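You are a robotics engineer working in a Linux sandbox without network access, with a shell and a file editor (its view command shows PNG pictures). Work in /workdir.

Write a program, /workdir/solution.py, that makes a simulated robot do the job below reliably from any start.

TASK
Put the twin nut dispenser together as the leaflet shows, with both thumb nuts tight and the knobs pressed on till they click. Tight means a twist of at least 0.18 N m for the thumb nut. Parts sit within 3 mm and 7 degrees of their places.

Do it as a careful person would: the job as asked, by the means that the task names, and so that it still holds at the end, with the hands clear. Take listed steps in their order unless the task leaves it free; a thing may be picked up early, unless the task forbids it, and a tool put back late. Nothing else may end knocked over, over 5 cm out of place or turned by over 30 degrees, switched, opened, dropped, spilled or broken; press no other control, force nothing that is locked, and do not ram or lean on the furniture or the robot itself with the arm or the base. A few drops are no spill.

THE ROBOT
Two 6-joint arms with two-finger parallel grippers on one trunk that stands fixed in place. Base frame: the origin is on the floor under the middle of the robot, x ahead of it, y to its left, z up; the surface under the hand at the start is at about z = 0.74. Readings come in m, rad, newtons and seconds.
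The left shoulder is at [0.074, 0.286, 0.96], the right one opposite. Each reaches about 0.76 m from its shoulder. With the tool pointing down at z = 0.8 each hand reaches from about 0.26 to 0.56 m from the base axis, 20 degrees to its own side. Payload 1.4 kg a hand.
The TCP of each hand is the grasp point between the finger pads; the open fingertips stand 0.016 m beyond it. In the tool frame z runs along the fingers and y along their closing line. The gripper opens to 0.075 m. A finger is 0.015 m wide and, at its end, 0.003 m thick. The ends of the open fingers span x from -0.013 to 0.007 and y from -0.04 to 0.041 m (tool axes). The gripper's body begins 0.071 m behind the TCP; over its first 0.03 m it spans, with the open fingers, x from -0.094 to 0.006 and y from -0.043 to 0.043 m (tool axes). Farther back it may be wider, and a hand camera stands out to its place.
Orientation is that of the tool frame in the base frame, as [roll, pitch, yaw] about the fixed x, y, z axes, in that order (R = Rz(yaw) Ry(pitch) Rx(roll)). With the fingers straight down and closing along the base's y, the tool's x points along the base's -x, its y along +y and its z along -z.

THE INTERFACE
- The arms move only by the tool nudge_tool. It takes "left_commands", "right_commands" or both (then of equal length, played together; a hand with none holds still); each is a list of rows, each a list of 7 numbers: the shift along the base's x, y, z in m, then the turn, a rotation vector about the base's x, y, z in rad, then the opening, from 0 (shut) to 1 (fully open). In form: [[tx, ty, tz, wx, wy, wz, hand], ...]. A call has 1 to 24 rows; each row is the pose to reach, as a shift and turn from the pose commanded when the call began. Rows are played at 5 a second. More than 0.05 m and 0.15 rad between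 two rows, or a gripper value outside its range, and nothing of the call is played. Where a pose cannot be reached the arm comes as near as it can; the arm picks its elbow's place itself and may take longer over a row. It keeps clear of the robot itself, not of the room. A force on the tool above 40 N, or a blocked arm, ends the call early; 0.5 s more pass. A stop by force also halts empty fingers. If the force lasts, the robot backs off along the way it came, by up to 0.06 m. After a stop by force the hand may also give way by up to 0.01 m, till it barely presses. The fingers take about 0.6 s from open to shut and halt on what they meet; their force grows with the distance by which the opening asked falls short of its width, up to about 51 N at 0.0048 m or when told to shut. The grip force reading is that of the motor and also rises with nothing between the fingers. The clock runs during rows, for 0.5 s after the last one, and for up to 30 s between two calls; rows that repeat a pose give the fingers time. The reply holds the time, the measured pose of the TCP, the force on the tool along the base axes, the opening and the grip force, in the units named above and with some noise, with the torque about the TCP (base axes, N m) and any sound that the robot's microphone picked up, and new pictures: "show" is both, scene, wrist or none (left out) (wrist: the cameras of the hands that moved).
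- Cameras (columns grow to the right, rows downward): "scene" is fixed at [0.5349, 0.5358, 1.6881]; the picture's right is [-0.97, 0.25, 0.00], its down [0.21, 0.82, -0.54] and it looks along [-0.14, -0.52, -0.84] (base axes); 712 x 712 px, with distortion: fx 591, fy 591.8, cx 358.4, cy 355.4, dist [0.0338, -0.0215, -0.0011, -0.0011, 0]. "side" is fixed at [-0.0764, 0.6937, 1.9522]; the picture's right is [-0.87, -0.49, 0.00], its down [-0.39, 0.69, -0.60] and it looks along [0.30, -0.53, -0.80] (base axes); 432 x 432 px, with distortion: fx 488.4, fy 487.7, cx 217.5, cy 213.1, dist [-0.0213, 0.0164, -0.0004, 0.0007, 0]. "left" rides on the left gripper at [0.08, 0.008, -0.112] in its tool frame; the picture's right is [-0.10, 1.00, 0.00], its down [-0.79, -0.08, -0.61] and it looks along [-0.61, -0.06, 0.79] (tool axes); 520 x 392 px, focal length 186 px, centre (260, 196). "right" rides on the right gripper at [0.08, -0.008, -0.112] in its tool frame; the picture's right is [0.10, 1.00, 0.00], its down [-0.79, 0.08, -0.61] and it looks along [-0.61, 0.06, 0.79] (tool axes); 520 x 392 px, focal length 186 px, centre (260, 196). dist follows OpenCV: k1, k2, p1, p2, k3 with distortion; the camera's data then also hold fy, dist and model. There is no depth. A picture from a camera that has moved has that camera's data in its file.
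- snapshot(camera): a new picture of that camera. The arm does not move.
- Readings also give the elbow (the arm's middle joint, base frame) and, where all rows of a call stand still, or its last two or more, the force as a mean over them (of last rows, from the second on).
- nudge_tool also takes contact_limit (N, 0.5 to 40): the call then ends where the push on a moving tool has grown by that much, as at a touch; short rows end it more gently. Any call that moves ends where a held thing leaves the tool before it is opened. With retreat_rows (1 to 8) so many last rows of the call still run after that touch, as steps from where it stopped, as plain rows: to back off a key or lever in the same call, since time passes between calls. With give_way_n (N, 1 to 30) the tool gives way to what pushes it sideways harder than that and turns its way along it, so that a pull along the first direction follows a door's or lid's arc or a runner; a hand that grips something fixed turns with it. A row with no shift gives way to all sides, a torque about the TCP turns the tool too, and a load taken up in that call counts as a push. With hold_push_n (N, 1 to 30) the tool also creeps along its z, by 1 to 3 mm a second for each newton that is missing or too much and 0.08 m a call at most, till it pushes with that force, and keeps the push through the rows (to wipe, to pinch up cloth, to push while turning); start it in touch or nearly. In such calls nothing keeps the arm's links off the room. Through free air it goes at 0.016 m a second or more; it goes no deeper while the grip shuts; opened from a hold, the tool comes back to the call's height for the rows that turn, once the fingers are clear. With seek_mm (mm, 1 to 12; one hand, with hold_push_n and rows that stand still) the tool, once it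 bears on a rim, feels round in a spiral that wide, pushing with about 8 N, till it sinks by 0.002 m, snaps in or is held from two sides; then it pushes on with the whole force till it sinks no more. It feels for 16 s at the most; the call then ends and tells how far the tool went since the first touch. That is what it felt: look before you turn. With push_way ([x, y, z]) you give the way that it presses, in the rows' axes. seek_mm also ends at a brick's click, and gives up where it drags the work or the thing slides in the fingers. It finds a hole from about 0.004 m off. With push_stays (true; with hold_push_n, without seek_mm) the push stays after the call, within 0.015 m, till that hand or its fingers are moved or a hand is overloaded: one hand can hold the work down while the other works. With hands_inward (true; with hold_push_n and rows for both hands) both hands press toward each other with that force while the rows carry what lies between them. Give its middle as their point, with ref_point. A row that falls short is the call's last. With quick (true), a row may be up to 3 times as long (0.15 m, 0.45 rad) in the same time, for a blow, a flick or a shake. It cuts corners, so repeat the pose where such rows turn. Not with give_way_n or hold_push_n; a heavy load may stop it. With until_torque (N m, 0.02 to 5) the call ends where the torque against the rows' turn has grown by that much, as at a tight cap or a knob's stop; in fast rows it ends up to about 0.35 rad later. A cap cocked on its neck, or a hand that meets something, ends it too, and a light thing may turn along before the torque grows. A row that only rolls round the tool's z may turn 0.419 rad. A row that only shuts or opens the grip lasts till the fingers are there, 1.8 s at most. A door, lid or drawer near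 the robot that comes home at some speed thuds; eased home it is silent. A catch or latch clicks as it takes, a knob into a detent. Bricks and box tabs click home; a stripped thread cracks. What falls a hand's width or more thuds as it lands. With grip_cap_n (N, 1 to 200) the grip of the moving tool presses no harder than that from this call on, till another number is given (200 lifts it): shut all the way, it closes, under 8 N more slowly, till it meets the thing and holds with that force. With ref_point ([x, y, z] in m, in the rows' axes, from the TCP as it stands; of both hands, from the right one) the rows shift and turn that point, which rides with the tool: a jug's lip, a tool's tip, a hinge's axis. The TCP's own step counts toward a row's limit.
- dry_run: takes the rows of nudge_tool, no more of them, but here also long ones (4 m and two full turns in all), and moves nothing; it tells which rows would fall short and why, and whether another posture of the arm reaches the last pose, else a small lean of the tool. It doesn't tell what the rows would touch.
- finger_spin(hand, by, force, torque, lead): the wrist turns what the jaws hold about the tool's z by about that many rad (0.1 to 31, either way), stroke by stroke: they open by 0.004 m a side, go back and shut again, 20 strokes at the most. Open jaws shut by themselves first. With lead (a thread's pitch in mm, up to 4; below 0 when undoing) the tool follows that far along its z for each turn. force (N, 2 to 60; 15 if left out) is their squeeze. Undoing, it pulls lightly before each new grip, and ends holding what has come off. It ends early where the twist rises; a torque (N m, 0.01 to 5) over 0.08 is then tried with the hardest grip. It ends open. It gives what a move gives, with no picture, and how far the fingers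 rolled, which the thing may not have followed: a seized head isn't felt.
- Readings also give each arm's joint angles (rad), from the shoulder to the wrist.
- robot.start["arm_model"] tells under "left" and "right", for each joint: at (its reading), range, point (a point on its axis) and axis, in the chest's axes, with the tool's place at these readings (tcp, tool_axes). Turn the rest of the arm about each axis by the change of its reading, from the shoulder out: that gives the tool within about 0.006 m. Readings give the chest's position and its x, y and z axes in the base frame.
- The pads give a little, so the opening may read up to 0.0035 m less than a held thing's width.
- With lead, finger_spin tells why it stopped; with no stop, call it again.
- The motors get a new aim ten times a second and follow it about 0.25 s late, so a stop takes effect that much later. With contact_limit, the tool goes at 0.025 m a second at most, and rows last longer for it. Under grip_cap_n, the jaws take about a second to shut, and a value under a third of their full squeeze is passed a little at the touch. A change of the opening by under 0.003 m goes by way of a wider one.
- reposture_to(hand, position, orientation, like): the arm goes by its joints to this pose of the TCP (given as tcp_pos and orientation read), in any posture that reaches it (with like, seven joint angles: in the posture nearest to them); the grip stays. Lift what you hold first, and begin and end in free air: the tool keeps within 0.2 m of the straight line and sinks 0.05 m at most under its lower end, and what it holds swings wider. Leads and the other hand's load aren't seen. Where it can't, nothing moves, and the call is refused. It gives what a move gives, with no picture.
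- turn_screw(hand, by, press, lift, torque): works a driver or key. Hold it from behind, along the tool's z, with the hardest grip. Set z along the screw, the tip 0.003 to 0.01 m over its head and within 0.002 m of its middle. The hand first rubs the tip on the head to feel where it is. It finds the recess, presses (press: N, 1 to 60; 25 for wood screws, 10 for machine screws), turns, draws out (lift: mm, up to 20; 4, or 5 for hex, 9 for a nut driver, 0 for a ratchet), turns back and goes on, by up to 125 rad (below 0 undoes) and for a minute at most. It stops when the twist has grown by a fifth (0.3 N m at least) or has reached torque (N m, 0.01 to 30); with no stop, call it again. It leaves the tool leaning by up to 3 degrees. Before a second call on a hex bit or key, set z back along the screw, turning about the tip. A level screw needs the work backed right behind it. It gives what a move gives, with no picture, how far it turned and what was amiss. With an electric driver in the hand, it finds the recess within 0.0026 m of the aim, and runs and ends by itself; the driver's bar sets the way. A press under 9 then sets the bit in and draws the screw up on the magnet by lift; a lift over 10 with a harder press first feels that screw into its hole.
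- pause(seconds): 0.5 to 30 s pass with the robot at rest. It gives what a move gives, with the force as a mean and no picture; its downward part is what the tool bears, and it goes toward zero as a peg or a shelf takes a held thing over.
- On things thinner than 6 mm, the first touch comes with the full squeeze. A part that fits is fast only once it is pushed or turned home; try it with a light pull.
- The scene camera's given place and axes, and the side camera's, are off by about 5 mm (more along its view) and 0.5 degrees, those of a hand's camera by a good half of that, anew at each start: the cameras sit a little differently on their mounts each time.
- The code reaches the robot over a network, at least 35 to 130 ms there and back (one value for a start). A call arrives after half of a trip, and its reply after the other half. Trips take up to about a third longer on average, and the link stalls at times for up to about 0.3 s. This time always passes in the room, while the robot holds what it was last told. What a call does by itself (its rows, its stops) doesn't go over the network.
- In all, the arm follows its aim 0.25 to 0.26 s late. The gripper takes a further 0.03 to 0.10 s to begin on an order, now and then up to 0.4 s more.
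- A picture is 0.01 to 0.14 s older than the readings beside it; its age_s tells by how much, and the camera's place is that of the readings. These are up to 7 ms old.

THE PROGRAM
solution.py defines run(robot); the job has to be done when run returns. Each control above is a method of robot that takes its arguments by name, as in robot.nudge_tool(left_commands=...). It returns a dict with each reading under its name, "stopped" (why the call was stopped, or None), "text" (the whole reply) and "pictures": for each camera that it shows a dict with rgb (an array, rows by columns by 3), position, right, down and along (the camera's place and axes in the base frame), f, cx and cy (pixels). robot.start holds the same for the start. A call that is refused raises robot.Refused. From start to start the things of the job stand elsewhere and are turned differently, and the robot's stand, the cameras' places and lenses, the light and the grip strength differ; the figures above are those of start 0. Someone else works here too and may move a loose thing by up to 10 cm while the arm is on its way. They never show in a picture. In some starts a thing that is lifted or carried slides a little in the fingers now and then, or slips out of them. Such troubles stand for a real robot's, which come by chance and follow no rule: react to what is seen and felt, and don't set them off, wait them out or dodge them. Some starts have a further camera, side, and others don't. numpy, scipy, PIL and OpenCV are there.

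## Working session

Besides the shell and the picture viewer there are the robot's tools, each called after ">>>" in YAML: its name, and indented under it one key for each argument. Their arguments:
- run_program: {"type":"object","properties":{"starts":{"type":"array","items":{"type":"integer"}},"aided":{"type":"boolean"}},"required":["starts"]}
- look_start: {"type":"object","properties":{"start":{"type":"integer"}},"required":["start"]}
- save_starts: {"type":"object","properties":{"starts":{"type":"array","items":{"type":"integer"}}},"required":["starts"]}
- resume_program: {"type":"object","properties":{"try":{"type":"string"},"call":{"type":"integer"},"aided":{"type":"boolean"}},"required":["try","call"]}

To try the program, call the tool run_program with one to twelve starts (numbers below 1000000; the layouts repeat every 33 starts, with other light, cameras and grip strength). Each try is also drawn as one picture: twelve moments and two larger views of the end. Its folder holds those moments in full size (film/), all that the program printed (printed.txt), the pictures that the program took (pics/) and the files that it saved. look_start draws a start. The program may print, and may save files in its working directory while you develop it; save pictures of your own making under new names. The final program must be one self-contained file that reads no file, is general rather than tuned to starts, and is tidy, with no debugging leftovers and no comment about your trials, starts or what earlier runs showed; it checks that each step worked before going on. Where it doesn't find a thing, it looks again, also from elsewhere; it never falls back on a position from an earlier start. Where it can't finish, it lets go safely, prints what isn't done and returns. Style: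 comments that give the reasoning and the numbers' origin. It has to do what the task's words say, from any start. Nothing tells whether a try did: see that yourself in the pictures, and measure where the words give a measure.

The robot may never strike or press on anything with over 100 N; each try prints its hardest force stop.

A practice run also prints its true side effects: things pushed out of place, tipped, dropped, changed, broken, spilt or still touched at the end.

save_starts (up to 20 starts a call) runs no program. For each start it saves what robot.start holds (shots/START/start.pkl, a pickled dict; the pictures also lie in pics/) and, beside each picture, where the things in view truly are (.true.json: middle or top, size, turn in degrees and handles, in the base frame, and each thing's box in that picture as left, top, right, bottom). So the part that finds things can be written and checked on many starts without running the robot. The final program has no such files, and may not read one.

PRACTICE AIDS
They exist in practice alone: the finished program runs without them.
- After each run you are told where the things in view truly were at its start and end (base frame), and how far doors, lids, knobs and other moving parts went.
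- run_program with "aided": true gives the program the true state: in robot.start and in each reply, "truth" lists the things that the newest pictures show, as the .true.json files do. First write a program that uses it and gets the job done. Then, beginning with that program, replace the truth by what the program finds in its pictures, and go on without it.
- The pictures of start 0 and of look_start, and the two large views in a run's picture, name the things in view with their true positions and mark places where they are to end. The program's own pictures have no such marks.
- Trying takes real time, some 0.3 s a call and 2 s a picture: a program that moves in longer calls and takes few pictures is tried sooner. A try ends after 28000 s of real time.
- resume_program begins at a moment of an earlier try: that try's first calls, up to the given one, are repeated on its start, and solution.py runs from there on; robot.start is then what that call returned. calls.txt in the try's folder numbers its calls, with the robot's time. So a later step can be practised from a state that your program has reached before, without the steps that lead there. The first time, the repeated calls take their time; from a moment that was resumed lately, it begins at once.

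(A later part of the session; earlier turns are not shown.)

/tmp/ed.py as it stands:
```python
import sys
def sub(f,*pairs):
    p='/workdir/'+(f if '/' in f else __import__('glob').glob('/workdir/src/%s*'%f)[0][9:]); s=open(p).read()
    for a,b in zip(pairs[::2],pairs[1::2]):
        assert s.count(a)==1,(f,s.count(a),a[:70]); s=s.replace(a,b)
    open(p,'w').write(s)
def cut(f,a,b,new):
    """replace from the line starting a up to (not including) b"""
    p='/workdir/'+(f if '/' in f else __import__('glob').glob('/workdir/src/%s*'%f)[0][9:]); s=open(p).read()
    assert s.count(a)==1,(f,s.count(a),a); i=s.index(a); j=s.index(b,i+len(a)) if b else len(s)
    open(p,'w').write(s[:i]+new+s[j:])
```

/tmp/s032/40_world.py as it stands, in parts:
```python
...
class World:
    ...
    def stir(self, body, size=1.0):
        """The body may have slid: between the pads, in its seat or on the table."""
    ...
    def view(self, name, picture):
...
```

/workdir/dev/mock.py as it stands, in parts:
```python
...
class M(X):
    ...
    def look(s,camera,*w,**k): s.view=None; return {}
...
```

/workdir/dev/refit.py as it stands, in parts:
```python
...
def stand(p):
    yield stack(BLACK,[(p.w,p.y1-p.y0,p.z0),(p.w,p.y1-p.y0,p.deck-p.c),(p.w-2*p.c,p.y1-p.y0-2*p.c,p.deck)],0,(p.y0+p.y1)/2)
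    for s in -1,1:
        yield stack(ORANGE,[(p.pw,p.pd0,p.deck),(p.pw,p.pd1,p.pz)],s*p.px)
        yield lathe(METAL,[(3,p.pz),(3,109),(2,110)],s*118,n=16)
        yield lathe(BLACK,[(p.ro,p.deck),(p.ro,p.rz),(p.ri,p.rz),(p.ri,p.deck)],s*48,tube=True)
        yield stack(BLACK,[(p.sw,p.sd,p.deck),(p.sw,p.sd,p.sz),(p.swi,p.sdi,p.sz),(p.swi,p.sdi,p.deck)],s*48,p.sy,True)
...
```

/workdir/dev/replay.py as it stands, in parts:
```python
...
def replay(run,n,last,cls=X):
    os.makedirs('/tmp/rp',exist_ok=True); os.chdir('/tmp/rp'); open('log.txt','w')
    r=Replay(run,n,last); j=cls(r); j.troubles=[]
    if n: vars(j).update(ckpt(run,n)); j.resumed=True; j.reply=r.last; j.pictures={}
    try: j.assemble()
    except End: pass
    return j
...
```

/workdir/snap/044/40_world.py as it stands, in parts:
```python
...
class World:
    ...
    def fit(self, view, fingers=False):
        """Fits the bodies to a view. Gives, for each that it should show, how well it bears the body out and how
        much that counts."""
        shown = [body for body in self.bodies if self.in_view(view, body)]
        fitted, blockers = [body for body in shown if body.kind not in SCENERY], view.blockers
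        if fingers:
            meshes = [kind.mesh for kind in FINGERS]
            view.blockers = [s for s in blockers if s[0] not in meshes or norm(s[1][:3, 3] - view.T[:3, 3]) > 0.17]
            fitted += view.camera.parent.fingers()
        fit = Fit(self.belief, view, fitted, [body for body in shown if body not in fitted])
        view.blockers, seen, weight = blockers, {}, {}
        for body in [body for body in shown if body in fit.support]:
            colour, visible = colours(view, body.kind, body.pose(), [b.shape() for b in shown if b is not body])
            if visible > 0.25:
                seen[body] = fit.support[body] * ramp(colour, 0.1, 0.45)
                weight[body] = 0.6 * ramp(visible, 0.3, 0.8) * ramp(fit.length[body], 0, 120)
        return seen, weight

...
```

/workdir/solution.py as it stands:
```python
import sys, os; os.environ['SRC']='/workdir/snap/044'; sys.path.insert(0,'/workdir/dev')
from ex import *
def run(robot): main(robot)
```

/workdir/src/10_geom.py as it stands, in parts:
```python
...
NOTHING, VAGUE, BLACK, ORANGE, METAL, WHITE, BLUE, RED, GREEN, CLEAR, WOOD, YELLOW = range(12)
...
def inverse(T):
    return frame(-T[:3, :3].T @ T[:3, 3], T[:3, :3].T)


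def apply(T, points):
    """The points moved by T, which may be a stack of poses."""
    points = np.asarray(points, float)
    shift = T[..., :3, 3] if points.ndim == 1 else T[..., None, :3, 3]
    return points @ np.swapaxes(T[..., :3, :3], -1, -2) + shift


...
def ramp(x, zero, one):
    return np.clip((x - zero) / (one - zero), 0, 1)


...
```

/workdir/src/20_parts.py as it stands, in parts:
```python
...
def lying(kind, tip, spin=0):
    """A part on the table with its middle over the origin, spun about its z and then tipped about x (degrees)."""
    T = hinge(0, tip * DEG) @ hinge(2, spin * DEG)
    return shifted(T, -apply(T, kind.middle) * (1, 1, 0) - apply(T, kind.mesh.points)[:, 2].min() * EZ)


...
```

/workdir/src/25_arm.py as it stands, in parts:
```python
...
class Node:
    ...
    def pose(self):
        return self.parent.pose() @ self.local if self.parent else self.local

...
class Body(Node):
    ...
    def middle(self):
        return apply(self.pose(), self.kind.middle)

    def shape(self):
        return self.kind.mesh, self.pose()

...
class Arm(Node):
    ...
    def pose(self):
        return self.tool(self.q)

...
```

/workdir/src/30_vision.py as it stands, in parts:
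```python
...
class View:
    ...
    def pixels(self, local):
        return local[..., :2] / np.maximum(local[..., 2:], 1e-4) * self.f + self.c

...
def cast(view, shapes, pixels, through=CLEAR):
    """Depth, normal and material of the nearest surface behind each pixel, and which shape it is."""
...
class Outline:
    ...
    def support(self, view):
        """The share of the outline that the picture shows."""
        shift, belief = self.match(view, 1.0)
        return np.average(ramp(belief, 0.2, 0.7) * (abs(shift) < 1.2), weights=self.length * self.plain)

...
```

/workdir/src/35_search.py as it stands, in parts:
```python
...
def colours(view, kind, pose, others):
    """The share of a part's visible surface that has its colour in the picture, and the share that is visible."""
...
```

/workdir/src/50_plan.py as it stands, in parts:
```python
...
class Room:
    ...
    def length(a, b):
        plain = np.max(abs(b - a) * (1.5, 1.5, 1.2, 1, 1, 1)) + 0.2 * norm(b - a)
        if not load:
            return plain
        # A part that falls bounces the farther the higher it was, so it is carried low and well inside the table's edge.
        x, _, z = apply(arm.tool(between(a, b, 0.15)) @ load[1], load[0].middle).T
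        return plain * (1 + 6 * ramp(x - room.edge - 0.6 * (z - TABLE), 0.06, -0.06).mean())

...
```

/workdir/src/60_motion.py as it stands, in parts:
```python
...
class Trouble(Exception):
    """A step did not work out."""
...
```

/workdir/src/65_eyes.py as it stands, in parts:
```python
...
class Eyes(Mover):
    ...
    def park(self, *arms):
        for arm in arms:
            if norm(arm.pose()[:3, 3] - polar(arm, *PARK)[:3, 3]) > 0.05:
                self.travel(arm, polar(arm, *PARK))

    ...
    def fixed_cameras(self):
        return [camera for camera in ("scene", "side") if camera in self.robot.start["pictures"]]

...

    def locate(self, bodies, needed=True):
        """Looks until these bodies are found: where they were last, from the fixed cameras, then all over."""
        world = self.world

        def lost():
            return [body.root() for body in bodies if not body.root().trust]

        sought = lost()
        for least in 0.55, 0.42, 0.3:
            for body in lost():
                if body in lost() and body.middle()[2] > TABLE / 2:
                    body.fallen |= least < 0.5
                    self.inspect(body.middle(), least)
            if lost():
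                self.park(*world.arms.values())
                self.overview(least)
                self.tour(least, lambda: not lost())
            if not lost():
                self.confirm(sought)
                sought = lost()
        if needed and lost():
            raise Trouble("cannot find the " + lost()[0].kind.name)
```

```bash
cd /workdir; cat dev/replay.py; sed -n '/^def colours/,/^def /p' src/35_search.py | head -40; sed -n '364,372p' runs/044_start341/calls.txt | cut -c1-200; sed -n '/^class Arm/,$p' src/25_arm.py
```

```text
"""Re-runs the program on the recorded replies of a try, from one of its checkpoints."""
import ex
from ex import *
class End(BaseException): pass
class Replay:
    class Refused(Exception): pass
    def __init__(s,run,n,last):
        s.C=calls(run); s.n=n; s.nl=n; s.end=last; s.start=unpack(s.C[-1][2]); s.last=s.C[n or -1][2]; s.t=0; s.truth=next((s.C[k][2]['truth'] for k in range(n,0,-1) if k in s.C and s.C[k][2].get('truth')),{})
    def __getattr__(s,name):
        def g(**k):
            if s.n>=s.end: raise End
            s.n+=1; nm,kk,r=s.C[s.n]
            if nm!=name or set(kk)-{'grip_cap_n'}!=set(k)-{'grip_cap_n'}: print('diverged at',s.n,name,list(k),nm,list(kk)); raise End
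            if r.get('truth'): s.truth=r['truth']
            if 'time_s' in r: s.last=r; s.nl=s.n
            return unpack(r)
        return g
def replay(run,n,last,cls=X):
    os.makedirs('/tmp/rp',exist_ok=True); os.chdir('/tmp/rp'); open('log.txt','w')
    r=Replay(run,n,last); j=cls(r); j.troubles=[]
    if n: vars(j).update(ckpt(run,n)); j.resumed=True; j.reply=r.last; j.pictures={}
    try: j.assemble()
    except End: pass
    return j
if __name__=='__main__':
    replay(sys.argv[1],int(sys.argv[2]),int(sys.argv[3])); print(open('log.txt').read())
def colours(view, kind, pose, others):
    """The share of a part's visible surface that has its colour in the picture, and the share that is visible."""
    local = apply(inverse(view.T) @ pose, kind.specks + 0.08 * (kind.middle - kind.specks))
    pixels = view.pixels(local)
    framed = view.inside(pixels) & (local[:, 2] > 0.01)
    depth, _, stuff, owner = cast(view, [(kind.mesh, pose), *others, *view.blockers], pixels[framed])
    clear = CLEAR in kind.speck_stuff
    if clear:
        stuff[owner < 0], owner[owner < 0] = CLEAR, 0
    shown = (owner == 0) & (stuff != VAGUE)
    looks = [view.looks[s][v, u] for s, (u, v) in zip(stuff[shown], np.rint(pixels[framed][shown]).astype(int))]
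    # Another thing that shows through a clear part speaks neither for it nor against it.
    looks += [0.5] * np.sum(clear & (owner > 0) & (depth > local[framed, 2]))
    return np.mean(looks) if looks else 0, len(looks) / len(local)


def apron(kind, rest):
364 803.5 s nudge_tool
365 805.3 s nudge_tool
366 809.8 s nudge_tool
367 813.5 s nudge_tool
368 836.6 s nudge_tool
369 836.7 s snapshot
class Arm(Node):
    """Where an arm truly is for its readings: its foot, its joints' zeros and their bending are estimated,
    and a last small error at the tool (the wobble) that fades as the arm moves on."""

    PRIOR = np.r_[spread(10, 0.8), np.array([2, 2, 2, 3.5, 2.5, 2.5]) * DEG, [0.06] * 3, np.zeros(6)]
    WOBBLE = spread(0.9, 0.3)
    # The readings at which a call was stopped or fell short.
    balked = ()

    def __init__(self, name, reply):
        self.name, self.side = name, 1 if name == "right" else -1
        # The part in the hand, how it is held, the seat that it goes to, and how well it fitted the last picture.
        self.parent, self.held, self.grip, self.target, self.fitted = None, None, None, None, 0
        self.foot = np.array([0.06, -0.3 * self.side, 0.96])
        self.errors = np.zeros(21)
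        self.read(reply)
        self.command, self.opening, self.load = self.q.copy(), min(self.width, OPEN), np.zeros(6)
        # Rows are steps from the commanded pose, which is not told: after a stop the arm is astray from it.
        self.astray = False
        # How far each joint hangs off its command and how far friction makes it trail, with their covariance.
        self.sag, self.band = np.zeros(6), BAND.copy()
        self.doubt = [np.eye(2) * (0.2 * band) ** 2 for band in BAND]

    def read(self, reply):
        self.told = frame(reply[self.name + "_tcp_pos"],
                          Rotation.from_euler("xyz", reply[self.name + "_orientation"]).as_matrix())
        # The tool's pose is given with more digits than the joints' angles are.
        self.q = angles(self.side, self.told)[0]
        self.width, self.squeeze = reply[self.name + "_width"], reply[self.name + "_grasp_force"]

    def holds(self):
        return self.width > 0.4 * self.grip.width and self.squeeze > 2

    def correct(self, step):
        self.errors = self.errors + step

    def base(self):
        return shifted(stepped(self.errors[:6]), self.foot) @ frame(-self.foot)

    def bent(self, q):
        return self.errors[6:12] + levers(q) * np.r_[0, self.errors[12:15], 0, 0]

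    def frames(self, q):
        base = self.base()
        frames = [base @ link for link in links(self.side, q + self.bent(q))]
        return frames[:5] + [frames[5] @ stepped(self.errors[15:])]

    def tool(self, q):
        return self.frames(q)[5]

    def pose(self):
        return self.tool(self.q)

    def solve(self, T):
        """The readings at which the tool truly is at T, and the reach to spare."""
        true, spare = angles(self.side, inverse(self.base()) @ T @ inverse(stepped(self.errors[15:])))
        return true - self.bent(true - self.bent(true)), spare

    def screws(self, q):
        """The motion about the base's origin for a turn of each joint."""
        frames = self.frames(q)
        frames[5] = frames[5] @ inverse(FLANGE)
        signs = self.side, 1, 1, 1, -self.side, -self.side
        return np.array([s * adjoint(T)[:, 3 + axis] for T, axis, s in zip(frames, (2, 1, 1, 1, 0, 2), signs)]).T

    def steering(self, pose):
        """How a pose that rides on the tool moves, in its own axes, for a turn of each joint."""
        return adjoint(inverse(pose)) @ self.screws(self.q)

    def motion(self):
        screws = self.screws(self.q)
        J = np.zeros((6, Belief.SIZE))
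        J[:, self.slot] = np.c_[adjoint(frame(self.foot)), screws, (screws * levers(self.q))[:, 1:4], adjoint(self.pose())]
        return J

    def fingers(self):
        return [Body(kind, frame(s * self.width / 2 * EY), self) for kind, s in zip(FINGERS, (1, -1))]

    def shapes(self, own_camera):
        frames = self.frames(self.q)
        return ([(mesh, frames[k]) for k, mesh in HIDING.items()] + [finger.shape() for finger in self.fingers()]
                + [(CAMERA_CASE, frames[5])] * (not own_camera))

    def balls(self, q, width):
        """Centres and radii of the balls that fill the arm; the fingers' come last."""
        frames = self.frames(q)
        groups = [(frames[k], np.array(balls) * (1, -self.side, 1, 1) * MM) for k, balls in BALLS.items()]
        groups += [(frames[5], (FIN_BALLS + (0, width / 2, 0, 0)) * (1, s, 1, 1)) for s in (1, -1)]
        return (np.concatenate([apply(T, balls[:, :3]) for T, balls in groups], -2),
                np.concatenate([balls[:, 3] for _, balls in groups]))
```

```bash
cd /workdir/dev; cat > t_g.py <<'E'
from replay import *
np.set_printoptions(suppress=True,linewidth=220,precision=1)
old=World.absorb
def ab(s,name,pic,watched=(),fingers=False):
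    a=s.arms['right']; b4=a.errors.copy()
    v,seen=old(s,name,pic,watched,fingers)
    l=s.of(GREEN_LID)[0]
    print(name,'age',pic.get('age_s'),{b.kind.name[:7]:round(q,2) for b,q in seen.items()},'lid',l.middle()*1000,round(l.trust,2),'stand',s.stand.middle()*1000)
    if name=='right': print('   err',a.errors[:3]*1000,a.errors[3:12]/DEG,a.errors[12:15]/DEG,'sd',np.sqrt(np.diag(s.belief.P)[a.slot][6:15])/DEG, 'q',a.q)
    return v,seen
World.absorb=ab
j=replay('044_341',350,367)
l=j.world.of(GREEN_LID)[0]; print(l.middle()*1000,l.trust)
E
python3 t_g.py 2>&1 | cut -c1-330; grep -n "right" ../runs/044_start341/log.txt | cut -c1-120
```

```text
left age 0.088 {'red lid': np.float64(1.0)} lid [ 699.2 -253.   753.8] 0.95 stand [493.1  69.4 796.7]
left age 0.101 {'red lid': np.float64(1.0)} lid [ 699.2 -253.   753.8] 0.95 stand [493.1  69.4 796.7]
left age 0.089 {'bridge ': np.float64(0.95), 'red lid': np.float64(0.98), 'green l': np.float64(0.09), 'housing': np.float64(0.77), 'paddle ': np.float64(0.0), 'hopper': np.float64(0.88), 'knob': np.float64(1.0), 'thumb n': np.float64(0.92), 'green t': np.float64(0.0), 'red tic': np.float64(0.73)} lid [ 699.2 -253.   753.8] 0.43
left age 0.089 {'bridge ': np.float64(0.95), 'red lid': np.float64(0.99), 'green l': np.float64(0.11), 'housing': np.float64(0.73), 'paddle ': np.float64(0.0), 'hopper': np.float64(0.74), 'knob': np.float64(0.97), 'thumb n': np.float64(0.95), 'green t': np.float64(0.0), 'red tic': np.float64(0.46)} lid [ 699.2 -253.   753.8] 0.2
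left age 0.095 {'bridge ': np.float64(0.95), 'red lid': np.float64(0.98), 'green l': np.float64(0.13), 'housing': np.float64(0.7), 'paddle ': np.float64(0.0), 'hopper': np.float64(0.74), 'knob': np.float64(0.93), 'thumb n': np.float64(0.93), 'green t': np.float64(0.0), 'red tic': np.float64(0.56)} lid [ 699.2 -253.   753.8] 0.0 
left age 0.075 {'red lid': np.float64(1.0), 'housing': np.float64(0.73), 'paddle ': np.float64(0.0), 'hopper': np.float64(0.9), 'thumb n': np.float64(0.67), 'green t': np.float64(0.0), 'red tic': np.float64(0.38)} lid [ 699.2 -253.   753.8] 0.0 stand [493.1  69.4 796.7]
scene age 0.074 {'stand': np.float64(0.98), 'bridge ': np.float64(0.9), 'red lid': np.float64(1.0), 'housing': np.float64(0.56), 'paddle ': np.float64(0.02), 'hopper': np.float64(0.89), 'knob': np.float64(0.81), 'thumb n': np.float64(0.09), 'green t': np.float64(0.85), 'red tic': np.float64(0.8)} lid [ 699.2 -253.   753.8] 0.0 s
right age 0.078 {'stand': np.float64(0.34), 'housing': np.float64(0.04), 'thumb n': np.float64(0.18), 'green t': np.float64(0.0), 'red tic': np.float64(0.0)} lid [ 699.2 -253.   753.8] 0.0 stand [493.2  69.4 796.7]
   err [ 0.9  3.8 -0.9] [-0.2 -0.7 -0.1 -0.1  0.9 -0.3  2.4 -1.4 -1.5] [ 0.4 -0.7  4.5] sd [0.8 0.3 0.3 0.1 0.1 0.1 0.5 0.9 1.3] q [0.1 1.  0.5 1.4 1.6 0. ]
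Setback: no grip takes the green lid to its place.
Setback: no grip takes the green lid to its place.
Setback: no grip takes the green lid to its place.
Setback: no grip takes the green lid to its place.
Setback: no grip takes the green lid to its place.
Setback: no grip takes the green lid to its place.
Setback: no grip takes the green lid to its place.
Setback: no grip takes the green lid to its place.
Setback: no grip takes the green lid to its place.
Setback: no grip takes the green lid to its place.
Traceback (most recent call last):
  File "/workdir/dev/t_g.py", line 12, in <module>
    j=replay('044_341',350,367)
  File "/workdir/dev/replay.py", line 22, in replay
    try: j.assemble()
         ~~~~~~~~~~^^
  File "/workdir/src/80_job.py", line 304, in assemble
    raise last
  File "/workdir/src/80_job.py", line 308, in assemble
    self.proceed()
    ~~~~~~~~~~~~^^
  File "/workdir/src/80_job.py", line 280, in proceed
    self.advance(seats)
    ~~~~~~~~~~~~^^^^^^^
  File "/workdir/dev/ex.py", line 57, in advance
    s.guard(super().advance,seats)
    ~~~~~~~^^^^^^^^^^^^^^^^^^^^^^^
  File "/workdir/dev/ex.py", line 50, in guard
    try: return fn(*a)
                ~~^^^^
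  File "/workdir/src/80_job.py", line 203, in advance
    raise Trouble("no grip takes the %s to its place" % seats[0].kind.name)
core.Trouble: no grip takes the green lid to its place
18:  pick cup right tilt 24 w 54.0 at [0.371 -0.374 0.761] trust 0.89
89:  sweep right 18 150.0
112:  pick housing right tilt 54 w 58.0 at [0.637 -0.390 0.772] trust 0.96
138:  pick paddle wheel right tilt 42 w 21.7 at [0.428 -0.170 0.758] trust 0.97
153:  pick knob right tilt 30 w 28.5 at [0.328 -0.195 0.749] trust 1.00
204:  pick hopper right tilt 42 w 2.5 at [0.473 -0.307 0.794] trust 0.87
```

```bash
cd /workdir/dev; python3 - <<'E'
from ed import sub
sub('40','''            colour, visible = colours(view, body.kind, body.pose(), [b.shape() for b in shown if b is not body])
            if visible > 0.25:
                seen[body] = fit.support[body] * ramp(colour, 0.1, 0.45)
                weight[body] = 0.6 * ramp(visible, 0.3, 0.8) * ramp(fit.length[body], 0, 120)
''','''            others = [b.shape() for b in shown if b is not body]
            colour, visible = colours(view, body.kind, body.pose(), others)
            if visible > 0.25:
                seen[body] = fit.support[body] * ramp(colour, 0.1, 0.45)
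                weight[body] = 0.6 * ramp(visible, 0.3, 0.8) * ramp(fit.length[body], 0, 120)
                weight[body] *= not veiled(view, body.middle(), others)
''')
sub('35','''def apron(kind, rest):''','''def veiled(view, point, shapes):
    """Whether a point is seen through a clear part, which makes it too pale to judge by."""
    local = apply(inverse(view.T), point)
    depth, _, stuff, _ = cast(view, shapes, view.pixels(local)[None], through=NOTHING)
    return stuff[0] == CLEAR and depth[0] < local[2]


def apron(kind, rest):''')
sub('65','''    def locate(self, bodies, needed=True):''','''    def doubt(self, bodies):
        """Places the bodies anew from the fixed cameras: one far view from a hand can be 20 mm off."""
        self.park(*self.world.arms.values())
        for body in bodies:
            self.world.stir(body, 2)
        for camera in self.fixed_cameras():
            self.look(camera, *bodies)

    def locate(self, bodies, needed=True):''')
sub('80','''        raise Trouble("no grip takes the %s to its place" % seats[0].kind.name)''','''        self.doubt([body for body in self.lying() if body in needed])
        raise Trouble("no grip takes the %s to its place" % seats[0].kind.name)''')
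E
grep -n "NOTHING" ../src/20_parts.py ../src/10_geom.py | head -3; sed -i 's/350,367/350,365/' t_g.py; python3 t_g.py 2>&1 | sed 's/{.*}//' | cut -c1-200 | head -12; cat mock.py | head -60
```

```text
../src/10_geom.py:18:NOTHING, VAGUE, BLACK, ORANGE, METAL, WHITE, BLUE, RED, GREEN, CLEAR, WOOD, YELLOW = range(12)
left age 0.088  lid [ 699.2 -253.   753.8] 0.95 stand [493.1  69.4 796.7]
left age 0.101  lid [ 699.2 -253.   753.8] 0.95 stand [493.1  69.4 796.7]
left age 0.089  lid [ 699.2 -253.   753.8] 0.95 stand [493.1  69.4 796.7]
left age 0.089  lid [ 699.2 -253.   753.8] 0.95 stand [493.1  69.4 796.7]
left age 0.095  lid [ 699.2 -253.   753.8] 0.95 stand [493.1  69.4 796.7]
left age 0.075  lid [ 699.2 -253.   753.8] 0.95 stand [493.1  69.4 796.7]
scene age 0.074  lid [ 699.2 -253.   753.8] 0.98 stand [493.2  69.4 796.7]
[ 699.2 -253.   753.8] 0.9814609566532073
from ex import *
from t_plan import setup
class Refused(Exception): pass
class Mock:
    Refused=Refused
    def __init__(s,st):
        s.start=load(st); s.n=0; s.t=0; s.truth={}; s.last=s.start; s.nl=0
    def bind(s,j):
        s.j=j; s.cmd={n:a.told.copy() for n,a in j.world.arms.items()}; s.q={n:a.q.copy() for n,a in j.world.arms.items()}; s.w={n:OPEN for n in s.q}; s.turns=0; s.rng=np.random.default_rng(0); s.worst=(9,)
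    def nudge_tool(s,left_commands=None,right_commands=None,show='none',quick=False,grip_cap_n=None):
        r={'stopped':None,'pictures':{},'text':''}; s.n+=1; j=s.j
        for n,rows in(('left',left_commands),('right',right_commands)):
            a=j.world.arms[n]
            if rows:
                R=np.array(rows); assert 1<=len(R)<=24 and np.isfinite(R).all(); D=np.diff(np.vstack([np.zeros(7),R]),axis=0); k=3 if quick else 1
                assert np.linalg.norm(D[:,:3],axis=1).max()<=.05*k and np.linalg.norm(D[:,3:6],axis=1).max()<=.15*k,'row too long'
                s.t+=.2*len(R)+.6; Q=[]
                for row in R:
                    c,spare=angles(a.side,nudged(s.cmd[n],row[:6]))
                    if spare<-1e-4 or (c<LIMITS[:,0]).any() or (c>LIMITS[:,1]).any(): say('  SHORT',s.n,spare,c); j.troubles.append('short %d'%s.n)
                    b=BAND+SCATTER*s.rng.standard_normal(6); s.q[n]=np.where(abs(c-s.q[n])>b,c-np.sign(c-s.q[n])*b,s.q[n]); Q.append(s.q[n])
                s.cmd[n]=nudged(s.cmd[n],R[-1,:6]); s.w[n]=max(R[-1,6]*OPEN,j.gw if R[-1,6]==0 else 0)
                if a.held and a.held.kind is KNOB and j.seat and j.seat.offset(a.held)[2]<.003: r['heard']='snap'
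                s.turns+=norm(R[-1,3:6])*(quick and R[-1,6]==0)
            T=links(a.side,s.q[n])[5]; r[n+'_tcp_pos']=T[:3,3]; r[n+'_orientation']=Rotation.from_matrix(T[:3,:3]).as_euler('xyz'); r[n+'_width']=s.w[n]
            r[n+'_moment']=[0,0,.4*(s.turns>6.3*2*np.pi)]; r[n+'_wrist_force']=[0,0,0]; r[n+'_grasp_force']=10
        r['time_s']=s.t; s.last=r; return r
class M(X):
    gw=0
    def look(s,camera,*w,**k): s.view=None; return {}
    def survey(s):
        if s.resumed: return
        [s.world.view(n,s.robot.start['pictures'][n]) for n in s.world.arms]; s.both([polar(arm,*PARK) for arm in s.world.arms.values()])
    def confirm(s,b): pass
    def locate(s,b,needed=True):
        for x in b:
            if x.middle()[2]>.5 and not x.parent: x.trust=1
    def shut(s,arm,body,grip,*a): s.gw=grip.width; super().shut(arm,body,grip,*a)
    def sink(s,arm,seat): super().sink(arm,seat); return True
    def sweep(s,nut): r=super().sweep(nut); s.span=r[3]; return r
    def advance(s,seats):
        for x in seats:
            for b in s.world.of(x.kind):
                if b not in s.world.bodies and b.middle()[2]<.5 and not x.body: b.parent,b.local=x.parent,x.local; x.body=b; return
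        s.guard(Job.advance,s,seats)
    def face_front(s): s.guard(Job.face_front,s)
    def screw(s,seat): s.twists=[]; s.robot.turns=0; s.guard(Job.screw,s,seat)
def brief():
    import re; out=[]
    for l in open('log.txt'):
        m=re.match(r'  pick (.*) (left|right) tilt (-?\d+)',l)
        if m: out.append(m[1].split()[-1][:3]+'.'+m[2][0]+m[3])
        elif 'put down' in l: out[-1]+='>'
        elif 'twirl' in l: out.append('T('+' '.join(l.split()[1:7])+')')
        elif 'set aside' in l: out.append('A')
        elif 'raked' in l: out.append('RAKE'+l.split()[1][0])
        elif ' draw' in l: out.append('D'+l[6:-1].replace(' ',','))
    return ' '.join(out)
World.review=lambda *a:False
def perturb(j,seed):
```

```bash
cd /workdir/dev; sed -i 's/350,365/367,372/' t_g.py; python3 t_g.py 2>&1 | sed 's/{.*}//' | cut -c1-200 | head -12; tail -5 /tmp/rp/log.txt | cut -c1-200; cat build.sh; cat ex.py | head -150
```

```text
scene age 0.082  lid [ 699.3 -252.9  753.9] 1.0 stand [493.2  69.4 796.7]
Setback: 370.
Setback: 371.
Setback: 372.
[ 699.3 -252.9  753.9] 1.0
                    ~~~^^^^^
KeyError: 372

== green lid call 368 t 0 cpu 6
  pick green lid right tilt 54 w 35.2 at [0.699 -0.253 0.754] trust 1.00
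#!/bin/sh
cd /workdir && cat src/*.py > solution.py && python3 -m py_compile solution.py && wc solution.py
from harness import *
import resource
U=np.array([1e3]*3+[1/DEG]*3)
def f(v,n=1): return '['+' '.join(('%.'+str(n)+'f')%x for x in v)+']'
class X(Job):
    resumed=False; until=None; seat=None
    def true(s,b):
        c=[t for t in things(s.robot) if KIND.get(t['name']) is b.kind] if s.robot.truth else []
        c=[t for t in c if norm(np.array(t['centre'])-b.middle())<.04]
        return min(c,key=lambda t:norm(np.array(t['centre'])-b.middle())) if c else None
    def err(s,b):
        t,ts=s.true(b),s.true(s.world.stand)
        if not t: return ''
        if not ts or b is s.world.stand or not b.parent: return 'e-t(abs) %s'%f((b.middle()-t['centre'])*1e3)
        TS=true_bodies([ts])[0][1]; p=apply(inverse(TS),t['centre'])
        return 'e-t %s tilt %s'%(f((apply(inverse(s.world.stand.pose()),b.middle())-p)*1e3),t['tilt'])
    def look(s,camera,*watched,**o):
        B=list(s.world.bodies); seen=super().look(camera,*watched,**o)
        cv2.imwrite('v%03d_%s.jpg'%(s.robot.n,camera),draw(s.view,s.world.bodies,1.6 if camera in s.world.arms else 1.3,txt=s.robot.n,sup=seen)[...,::-1])
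        with open('looks.pkl','ab') as fl: pickle.dump((s.robot.n,camera,s.view.T,[(a.name,a.q,a.width,a.errors) for a in s.world.arms.values()],[(b.kind.name,b.pose(),isinstance(b.parent,Arm),seen.get(b)) for b in s.world.bodies]),fl)
        gone=[b.kind.name for b in B if b not in s.world.bodies]
        if gone: say('   ',s.robot.n,camera,'LOST',gone)
        if watched:
            b=watched[0]; say('   ',s.robot.n,'look',*['%s %.2f'%(x.kind.name.split()[-1],seen.get(x,-1)) for x in watched],'off '+f(s.seat.offset(b)*U) if s.seat else '',s.err(b))
        return seen
    def steer(s,arm,*a,**k):
        n=s.robot.n; r=super().steer(arm,*a,**k)
        if s.robot.n>n and not hasattr(s,'twists'): say('   ',s.robot.n,'steer',s.robot.n-n,'from %.1f'%(r*1e3),f(s.seat.offset(arm.held)*U) if s.seat and arm.held else f(step_of(inverse(a[0])@arm.pose())*U))
        return r
    def pick(s,arm,body,grip):
        s.seat=None; say('  pick',body.kind.name,arm.name,'tilt',grip.tilt,'w %.1f'%(grip.width*1e3),'at',f(body.middle(),3),'trust %.2f'%body.root().trust)
        super().pick(arm,body,grip); say('    width %.1f'%(arm.width*1e3),'in hand',f(difference(body.local,inverse(grip.T))*U))
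    def put_down(s,arm,pose): s.seat=None; say('  put down',f(pose[:3,3],3)); super().put_down(arm,pose)
    def insert(s,arm,seat): s.seat=seat; super().insert(arm,seat)
    def enter(s,arm,seat,*a):
        r=super().enter(arm,seat,*a); say('   ',s.robot.n,'enter',r,f(seat.offset(arm.held)*U)); return r
    def rub(s,arm,*a):
        n,o=s.robot.n,s.seat.offset(arm.held); r=super().rub(arm,*a)
        if s.robot.n>n: say('   ',n,'RUB from',f(o*U),'rounds',s.robot.n-n,r,f(s.seat.offset(arm.held)*U))
        return r
    def press(s,arm,seat,*a):
        r=super().press(arm,seat,*a); say('   ',s.robot.n,'press',r,f(seat.offset(arm.held)*U),s.reply[arm.name+'_wrist_force']); return r
    def sweep(s,nut):
        s.seat=None; r=super().sweep(nut); say('  sweep',r[0].name,r[1].tilt,r[3]/DEG); return r
    def play(s,arm,c,openings=None,**k):
        super().play(arm,c,openings,**k)
        if k.get('quick') and openings is None: s.twists.append('%.2f'%s.reply[arm.name+'_moment'][2])
        elif k.get('quick'): s.twists.append('|')
    def guard(s,fn,*a):
        try: return fn(*a)
        except Trouble as t: say('  TROUBLE',s.robot.n,t); s.troubles.append('%d %s'%(s.robot.n,str(t)[:60])); raise
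        except Exception as t: say('  BUG',s.robot.n,traceback.format_exc()); s.troubles.append('%d BUG %s'%(s.robot.n,repr(t)[:80])); raise
    def recover(s): s.guard(super().recover)
    def advance(s,seats):
        checkpoint(s,seats[0].kind.name)
        if seats[0].kind is s.until: raise KeyboardInterrupt
        s.guard(super().advance,seats)
    def screw(s,seat):
        checkpoint(s,'screw'); s.twists=[]
        try: s.guard(super().screw,seat)
        finally: say('    twists',*s.twists); del s.twists
        say('    nut',f(seat.body.local[:3,3]*1e3),s.err(seat.body))
    def survey(s):
        if not s.resumed: super().survey(); say('survey',*['%s:%d'%(b.kind.name.split()[-1][:4],b.trust*100) for b in s.world.kit if not b.parent],'table',s.world.table)
    def leave(s,arm,seat): say('    leave'); super().leave(arm,seat)
    def sink(s,arm,seat):
        r=super().sink(arm,seat); say('    sink',r,f(seat.offset(arm.held)*U),'' if r else 'sag '+f(arm.sag*1e3,0)+' band '+f(arm.band*1e3,0)); return r
    def rake(s,body): say('  rake',body.kind.name,f(body.middle(),3)); r=super().rake(body); say('  raked',r); return r
    def draw(s,arm,body,pose,drag): s.seat=None; say('  draw',f(drag,3)); super().draw(arm,body,pose,drag)
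    def inspect(s,p,least): say('  inspect',f(p,3),least); super().inspect(p,least)
    def set_aside(s,body,*a): say('  set aside',body.kind.name); return super().set_aside(body,*a)
    def face_front(s): checkpoint(s,'turn'); s.seat=None; s.guard(super().face_front); say('    stand',f(s.world.stand.pose()[:2,3],3),'%.0f'%(yaw_of(s.world.stand.pose())/DEG),s.true(s.world.stand))
    def grasp_for(s,poses): r=super().grasp_for(poses); say('  twirl',r[0].name,r[1].tilt,r[1].width,r[2],'of',len(poses),f(poses[0][:2,3],3),f(poses[-1][:2,3],3)); return r
    def follow(s,arm,st,*a,**k):
        super().follow(arm,st,*a,**k)
        if arm.load.any() and arm.held: say('   ',s.robot.n,'push',f(s.seat.offset(arm.held)*U),s.reply[arm.name+'_wrist_force'])
        elif arm.load.any(): say('   ',s.robot.n,'lag',f(difference(arm.tool(st[-1]),arm.pose())*U),'wrench',f(np.linalg.solve(arm.steering(frame(s.world.stand.pose()[:3,3])).T,arm.load*STIFFNESS)),s.reply[arm.name+'_wrist_force'],s.reply[arm.name+'_moment'],'w %.1f'%(arm.width*1e3))
    def regain(s,arm): c=arm.command-arm.q; super().regain(arm); say('   ',s.robot.n,'regain')
def audit(s):
    T=things(s.robot) if s.robot.truth else []; S=[t for t in T if t['name']=='dispenser stand']
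    if S:
        TS=true_bodies(S)[0][1]
        for t in T: say('  end',t['name'],f(apply(inverse(TS),t['centre'])*1e3),'yaw %.0f'%(wrap(t['yaw']*DEG-yaw_of(TS))/DEG),'tilt',t['tilt'])
def main(robot,cls=X,until=None):
    robot=Logged(robot); t0=time.time(); resumed=robot.start['time_s']>0
    if resumed: robot.start=dict(robot.start,pictures=robot.start.get('pictures') or {})
    j=cls(robot); j.troubles=[]
    if resumed: restore(j,robot); j.resumed=True; robot.start=dict(robot.start,pictures={'scene':None})
    j.until=until
    try: j.assemble(); msg='DONE'
    except Trouble as t: msg='FAILED '+str(t)
    except KeyboardInterrupt: msg='until'
    except Exception: msg='CRASH '+traceback.format_exc()[-200:]; say(traceback.format_exc())
    say(msg)
    try: j.finish(); j.look('scene'); audit(j)
    except Exception: msg+=' FINISH '+traceback.format_exc()[-100:]
    print(msg,'| placed',sum(s.body is not None for s in j.seats),'| t %.0f wall %.0f cpu %.0f MB %d'%(robot.t,time.time()-t0,time.process_time(),resource.getrusage(0).ru_maxrss/1024),'|',j.troubles)
```

```bash
cd /workdir; cat dev/core.py | head -20; sed -n '1,60p' src/10_geom.py; sed -n '1,/^class Belief/p' src/25_arm.py; python3 -m pyflakes --version 2>&1 | head -1
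```

```text
import sys,glob,os; os.environ['OPENBLAS_NUM_THREADS']=os.environ['OMP_NUM_THREADS']='1'; import cv2; cv2.setNumThreads(1); sys.path.insert(0,'/workdir/dev')
for _f in sorted(glob.glob(os.environ.get('SRC','/workdir/src')+'/*.py')): exec(compile(open(_f).read(),_f,'exec'))
from view import grid,up,log
from truth import truth
from mont import load
import pickle,time
np.set_printoptions(precision=3,suppress=True,linewidth=170)
KIND={'dispenser stand':STAND,'bridge plate':PLATE,'catch cup':CUP,'wheel housing':HOUSING,'paddle wheel':WHEEL,'hopper':HOPPER,'red hopper lid':RED_LID,'green hopper lid':GREEN_LID,'red price ticket':RED_TICKET,'green price ticket':GREEN_TICKET,'thumb nut':NUT,'wheel knob':KNOB}
def true_bodies(T):
    out=[]
    for t in T:
        k=KIND[t['name']]; x,y,z=t['centre']; yaw=t['yaw']*DEG
        out.append((k,planar(x,y,TABLE+k.rest+.008*('ticket' in k.name),yaw)@frame(-k.middle*[1,1,0])))
    return out
def draw(view,bodies,k=2,box=None,gam=.6,txt=None,sup={}):
    im=up(view.rgb,k,gam); S=[b.shape() for b in bodies]
    for i,b in enumerate(bodies):
        o=Outline(view,*S[i],S[:i]+S[i+1:],spacing=2)
        c=(255,0,255) if sup.get(b,1)>=Fit.GOOD else (255,0,0)
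        for p in o.pixel: cv2.circle(im,tuple(np.round(((p+.5)*k-.5)*4).astype(int)),3,c,-1,shift=2)
"""Puts the twin nut dispenser together, step by step as its leaflet shows.

The arms' readings are some millimetres and degrees off, and the seats have about a millimetre of play. So models of
the parts are fitted to every picture, and one filter estimates the parts' poses together with the errors of the arms
and cameras. A part is lined up with its seat by the hand's camera, felt into it with a light push, and looked at again
once the fingers have let go. Whatever has moved, slipped or fallen is sought and taken anew.
"""
import cv2
import numpy as np
from scipy.spatial import KDTree
from scipy.spatial.transform import Rotation

MM = 0.001
DEG = np.pi / 180
EX, EY, EZ = np.eye(3)
TABLE = 0.74
# Materials. VAGUE hides what is behind it but has no edges that could be trusted.
NOTHING, VAGUE, BLACK, ORANGE, METAL, WHITE, BLUE, RED, GREEN, CLEAR, WOOD, YELLOW = range(12)


# ------------------------------------------------------------------ rigid motions

def rot(vector):
    return cv2.Rodrigues(np.asarray(vector, float).reshape(3, 1))[0]


def rotvec(matrix):
    return Rotation.from_matrix(matrix).as_rotvec()


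def frame(p=(0, 0, 0), R=None):
    T = np.eye(4)
    T[:3, 3] = p
    if R is not None:
        T[:3, :3] = R
    return T


def turned(vector):
    return frame(R=rot(vector))


def at(x, y, z):
    return frame(np.array([x, y, z]) * MM)


def planar(x, y, z, yaw):
    return frame((x, y, z), rot(yaw * EZ))


def inverse(T):
    return frame(-T[:3, :3].T @ T[:3, 3], T[:3, :3].T)


def apply(T, points):
    """The points moved by T, which may be a stack of poses."""
    points = np.asarray(points, float)
    shift = T[..., :3, 3] if points.ndim == 1 else T[..., None, :3, 3]
    return points @ np.swapaxes(T[..., :3, :3], -1, -2) + shift



# ------------------------------------------------------------------ what is known, and how well

class Node:
    """Something with a pose that the pictures can correct. Its errors fill one slot of the shared covariance."""

    slot, trust = slice(0, 0), 1.0

    def __init__(self, local, parent=None):
        self.local, self.parent = local, parent

    def motion(self):
        """How the node moves (about the base's origin) with each of the estimated errors."""
        J = self.parent.motion() if self.parent else np.zeros((6, Belief.SIZE))
        J[:, self.slot] += adjoint(self.pose())[:, :self.slot.stop - self.slot.start]
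        return J

    def pose(self):
        return self.parent.pose() @ self.local if self.parent else self.local

    def correct(self, step):
        self.local = self.local @ stepped(step)

    def root(self):
        return self.parent.root() if self.parent else self


class Body(Node):
    """A thing on the table. trust tells how well the latest pictures bore it out; at 0 its place is not known."""

    def __init__(self, kind, local, parent=None):
        super().__init__(local, parent)
        self.kind, self.trust, self.fallen = kind, 0.0, False
        # The seat that holds it fast, the one that it was last taken from, and where it was sought in vain.
        self.home, self.source, self.refuted = None, None, []

    def middle(self):
        return apply(self.pose(), self.kind.middle)

    def shape(self):
        return self.kind.mesh, self.pose()

    def toppled(self):
        return bool(not self.parent and self.local[2, 2] < 0.9)


class Belief:
python3.13: No module named pyflakes
```

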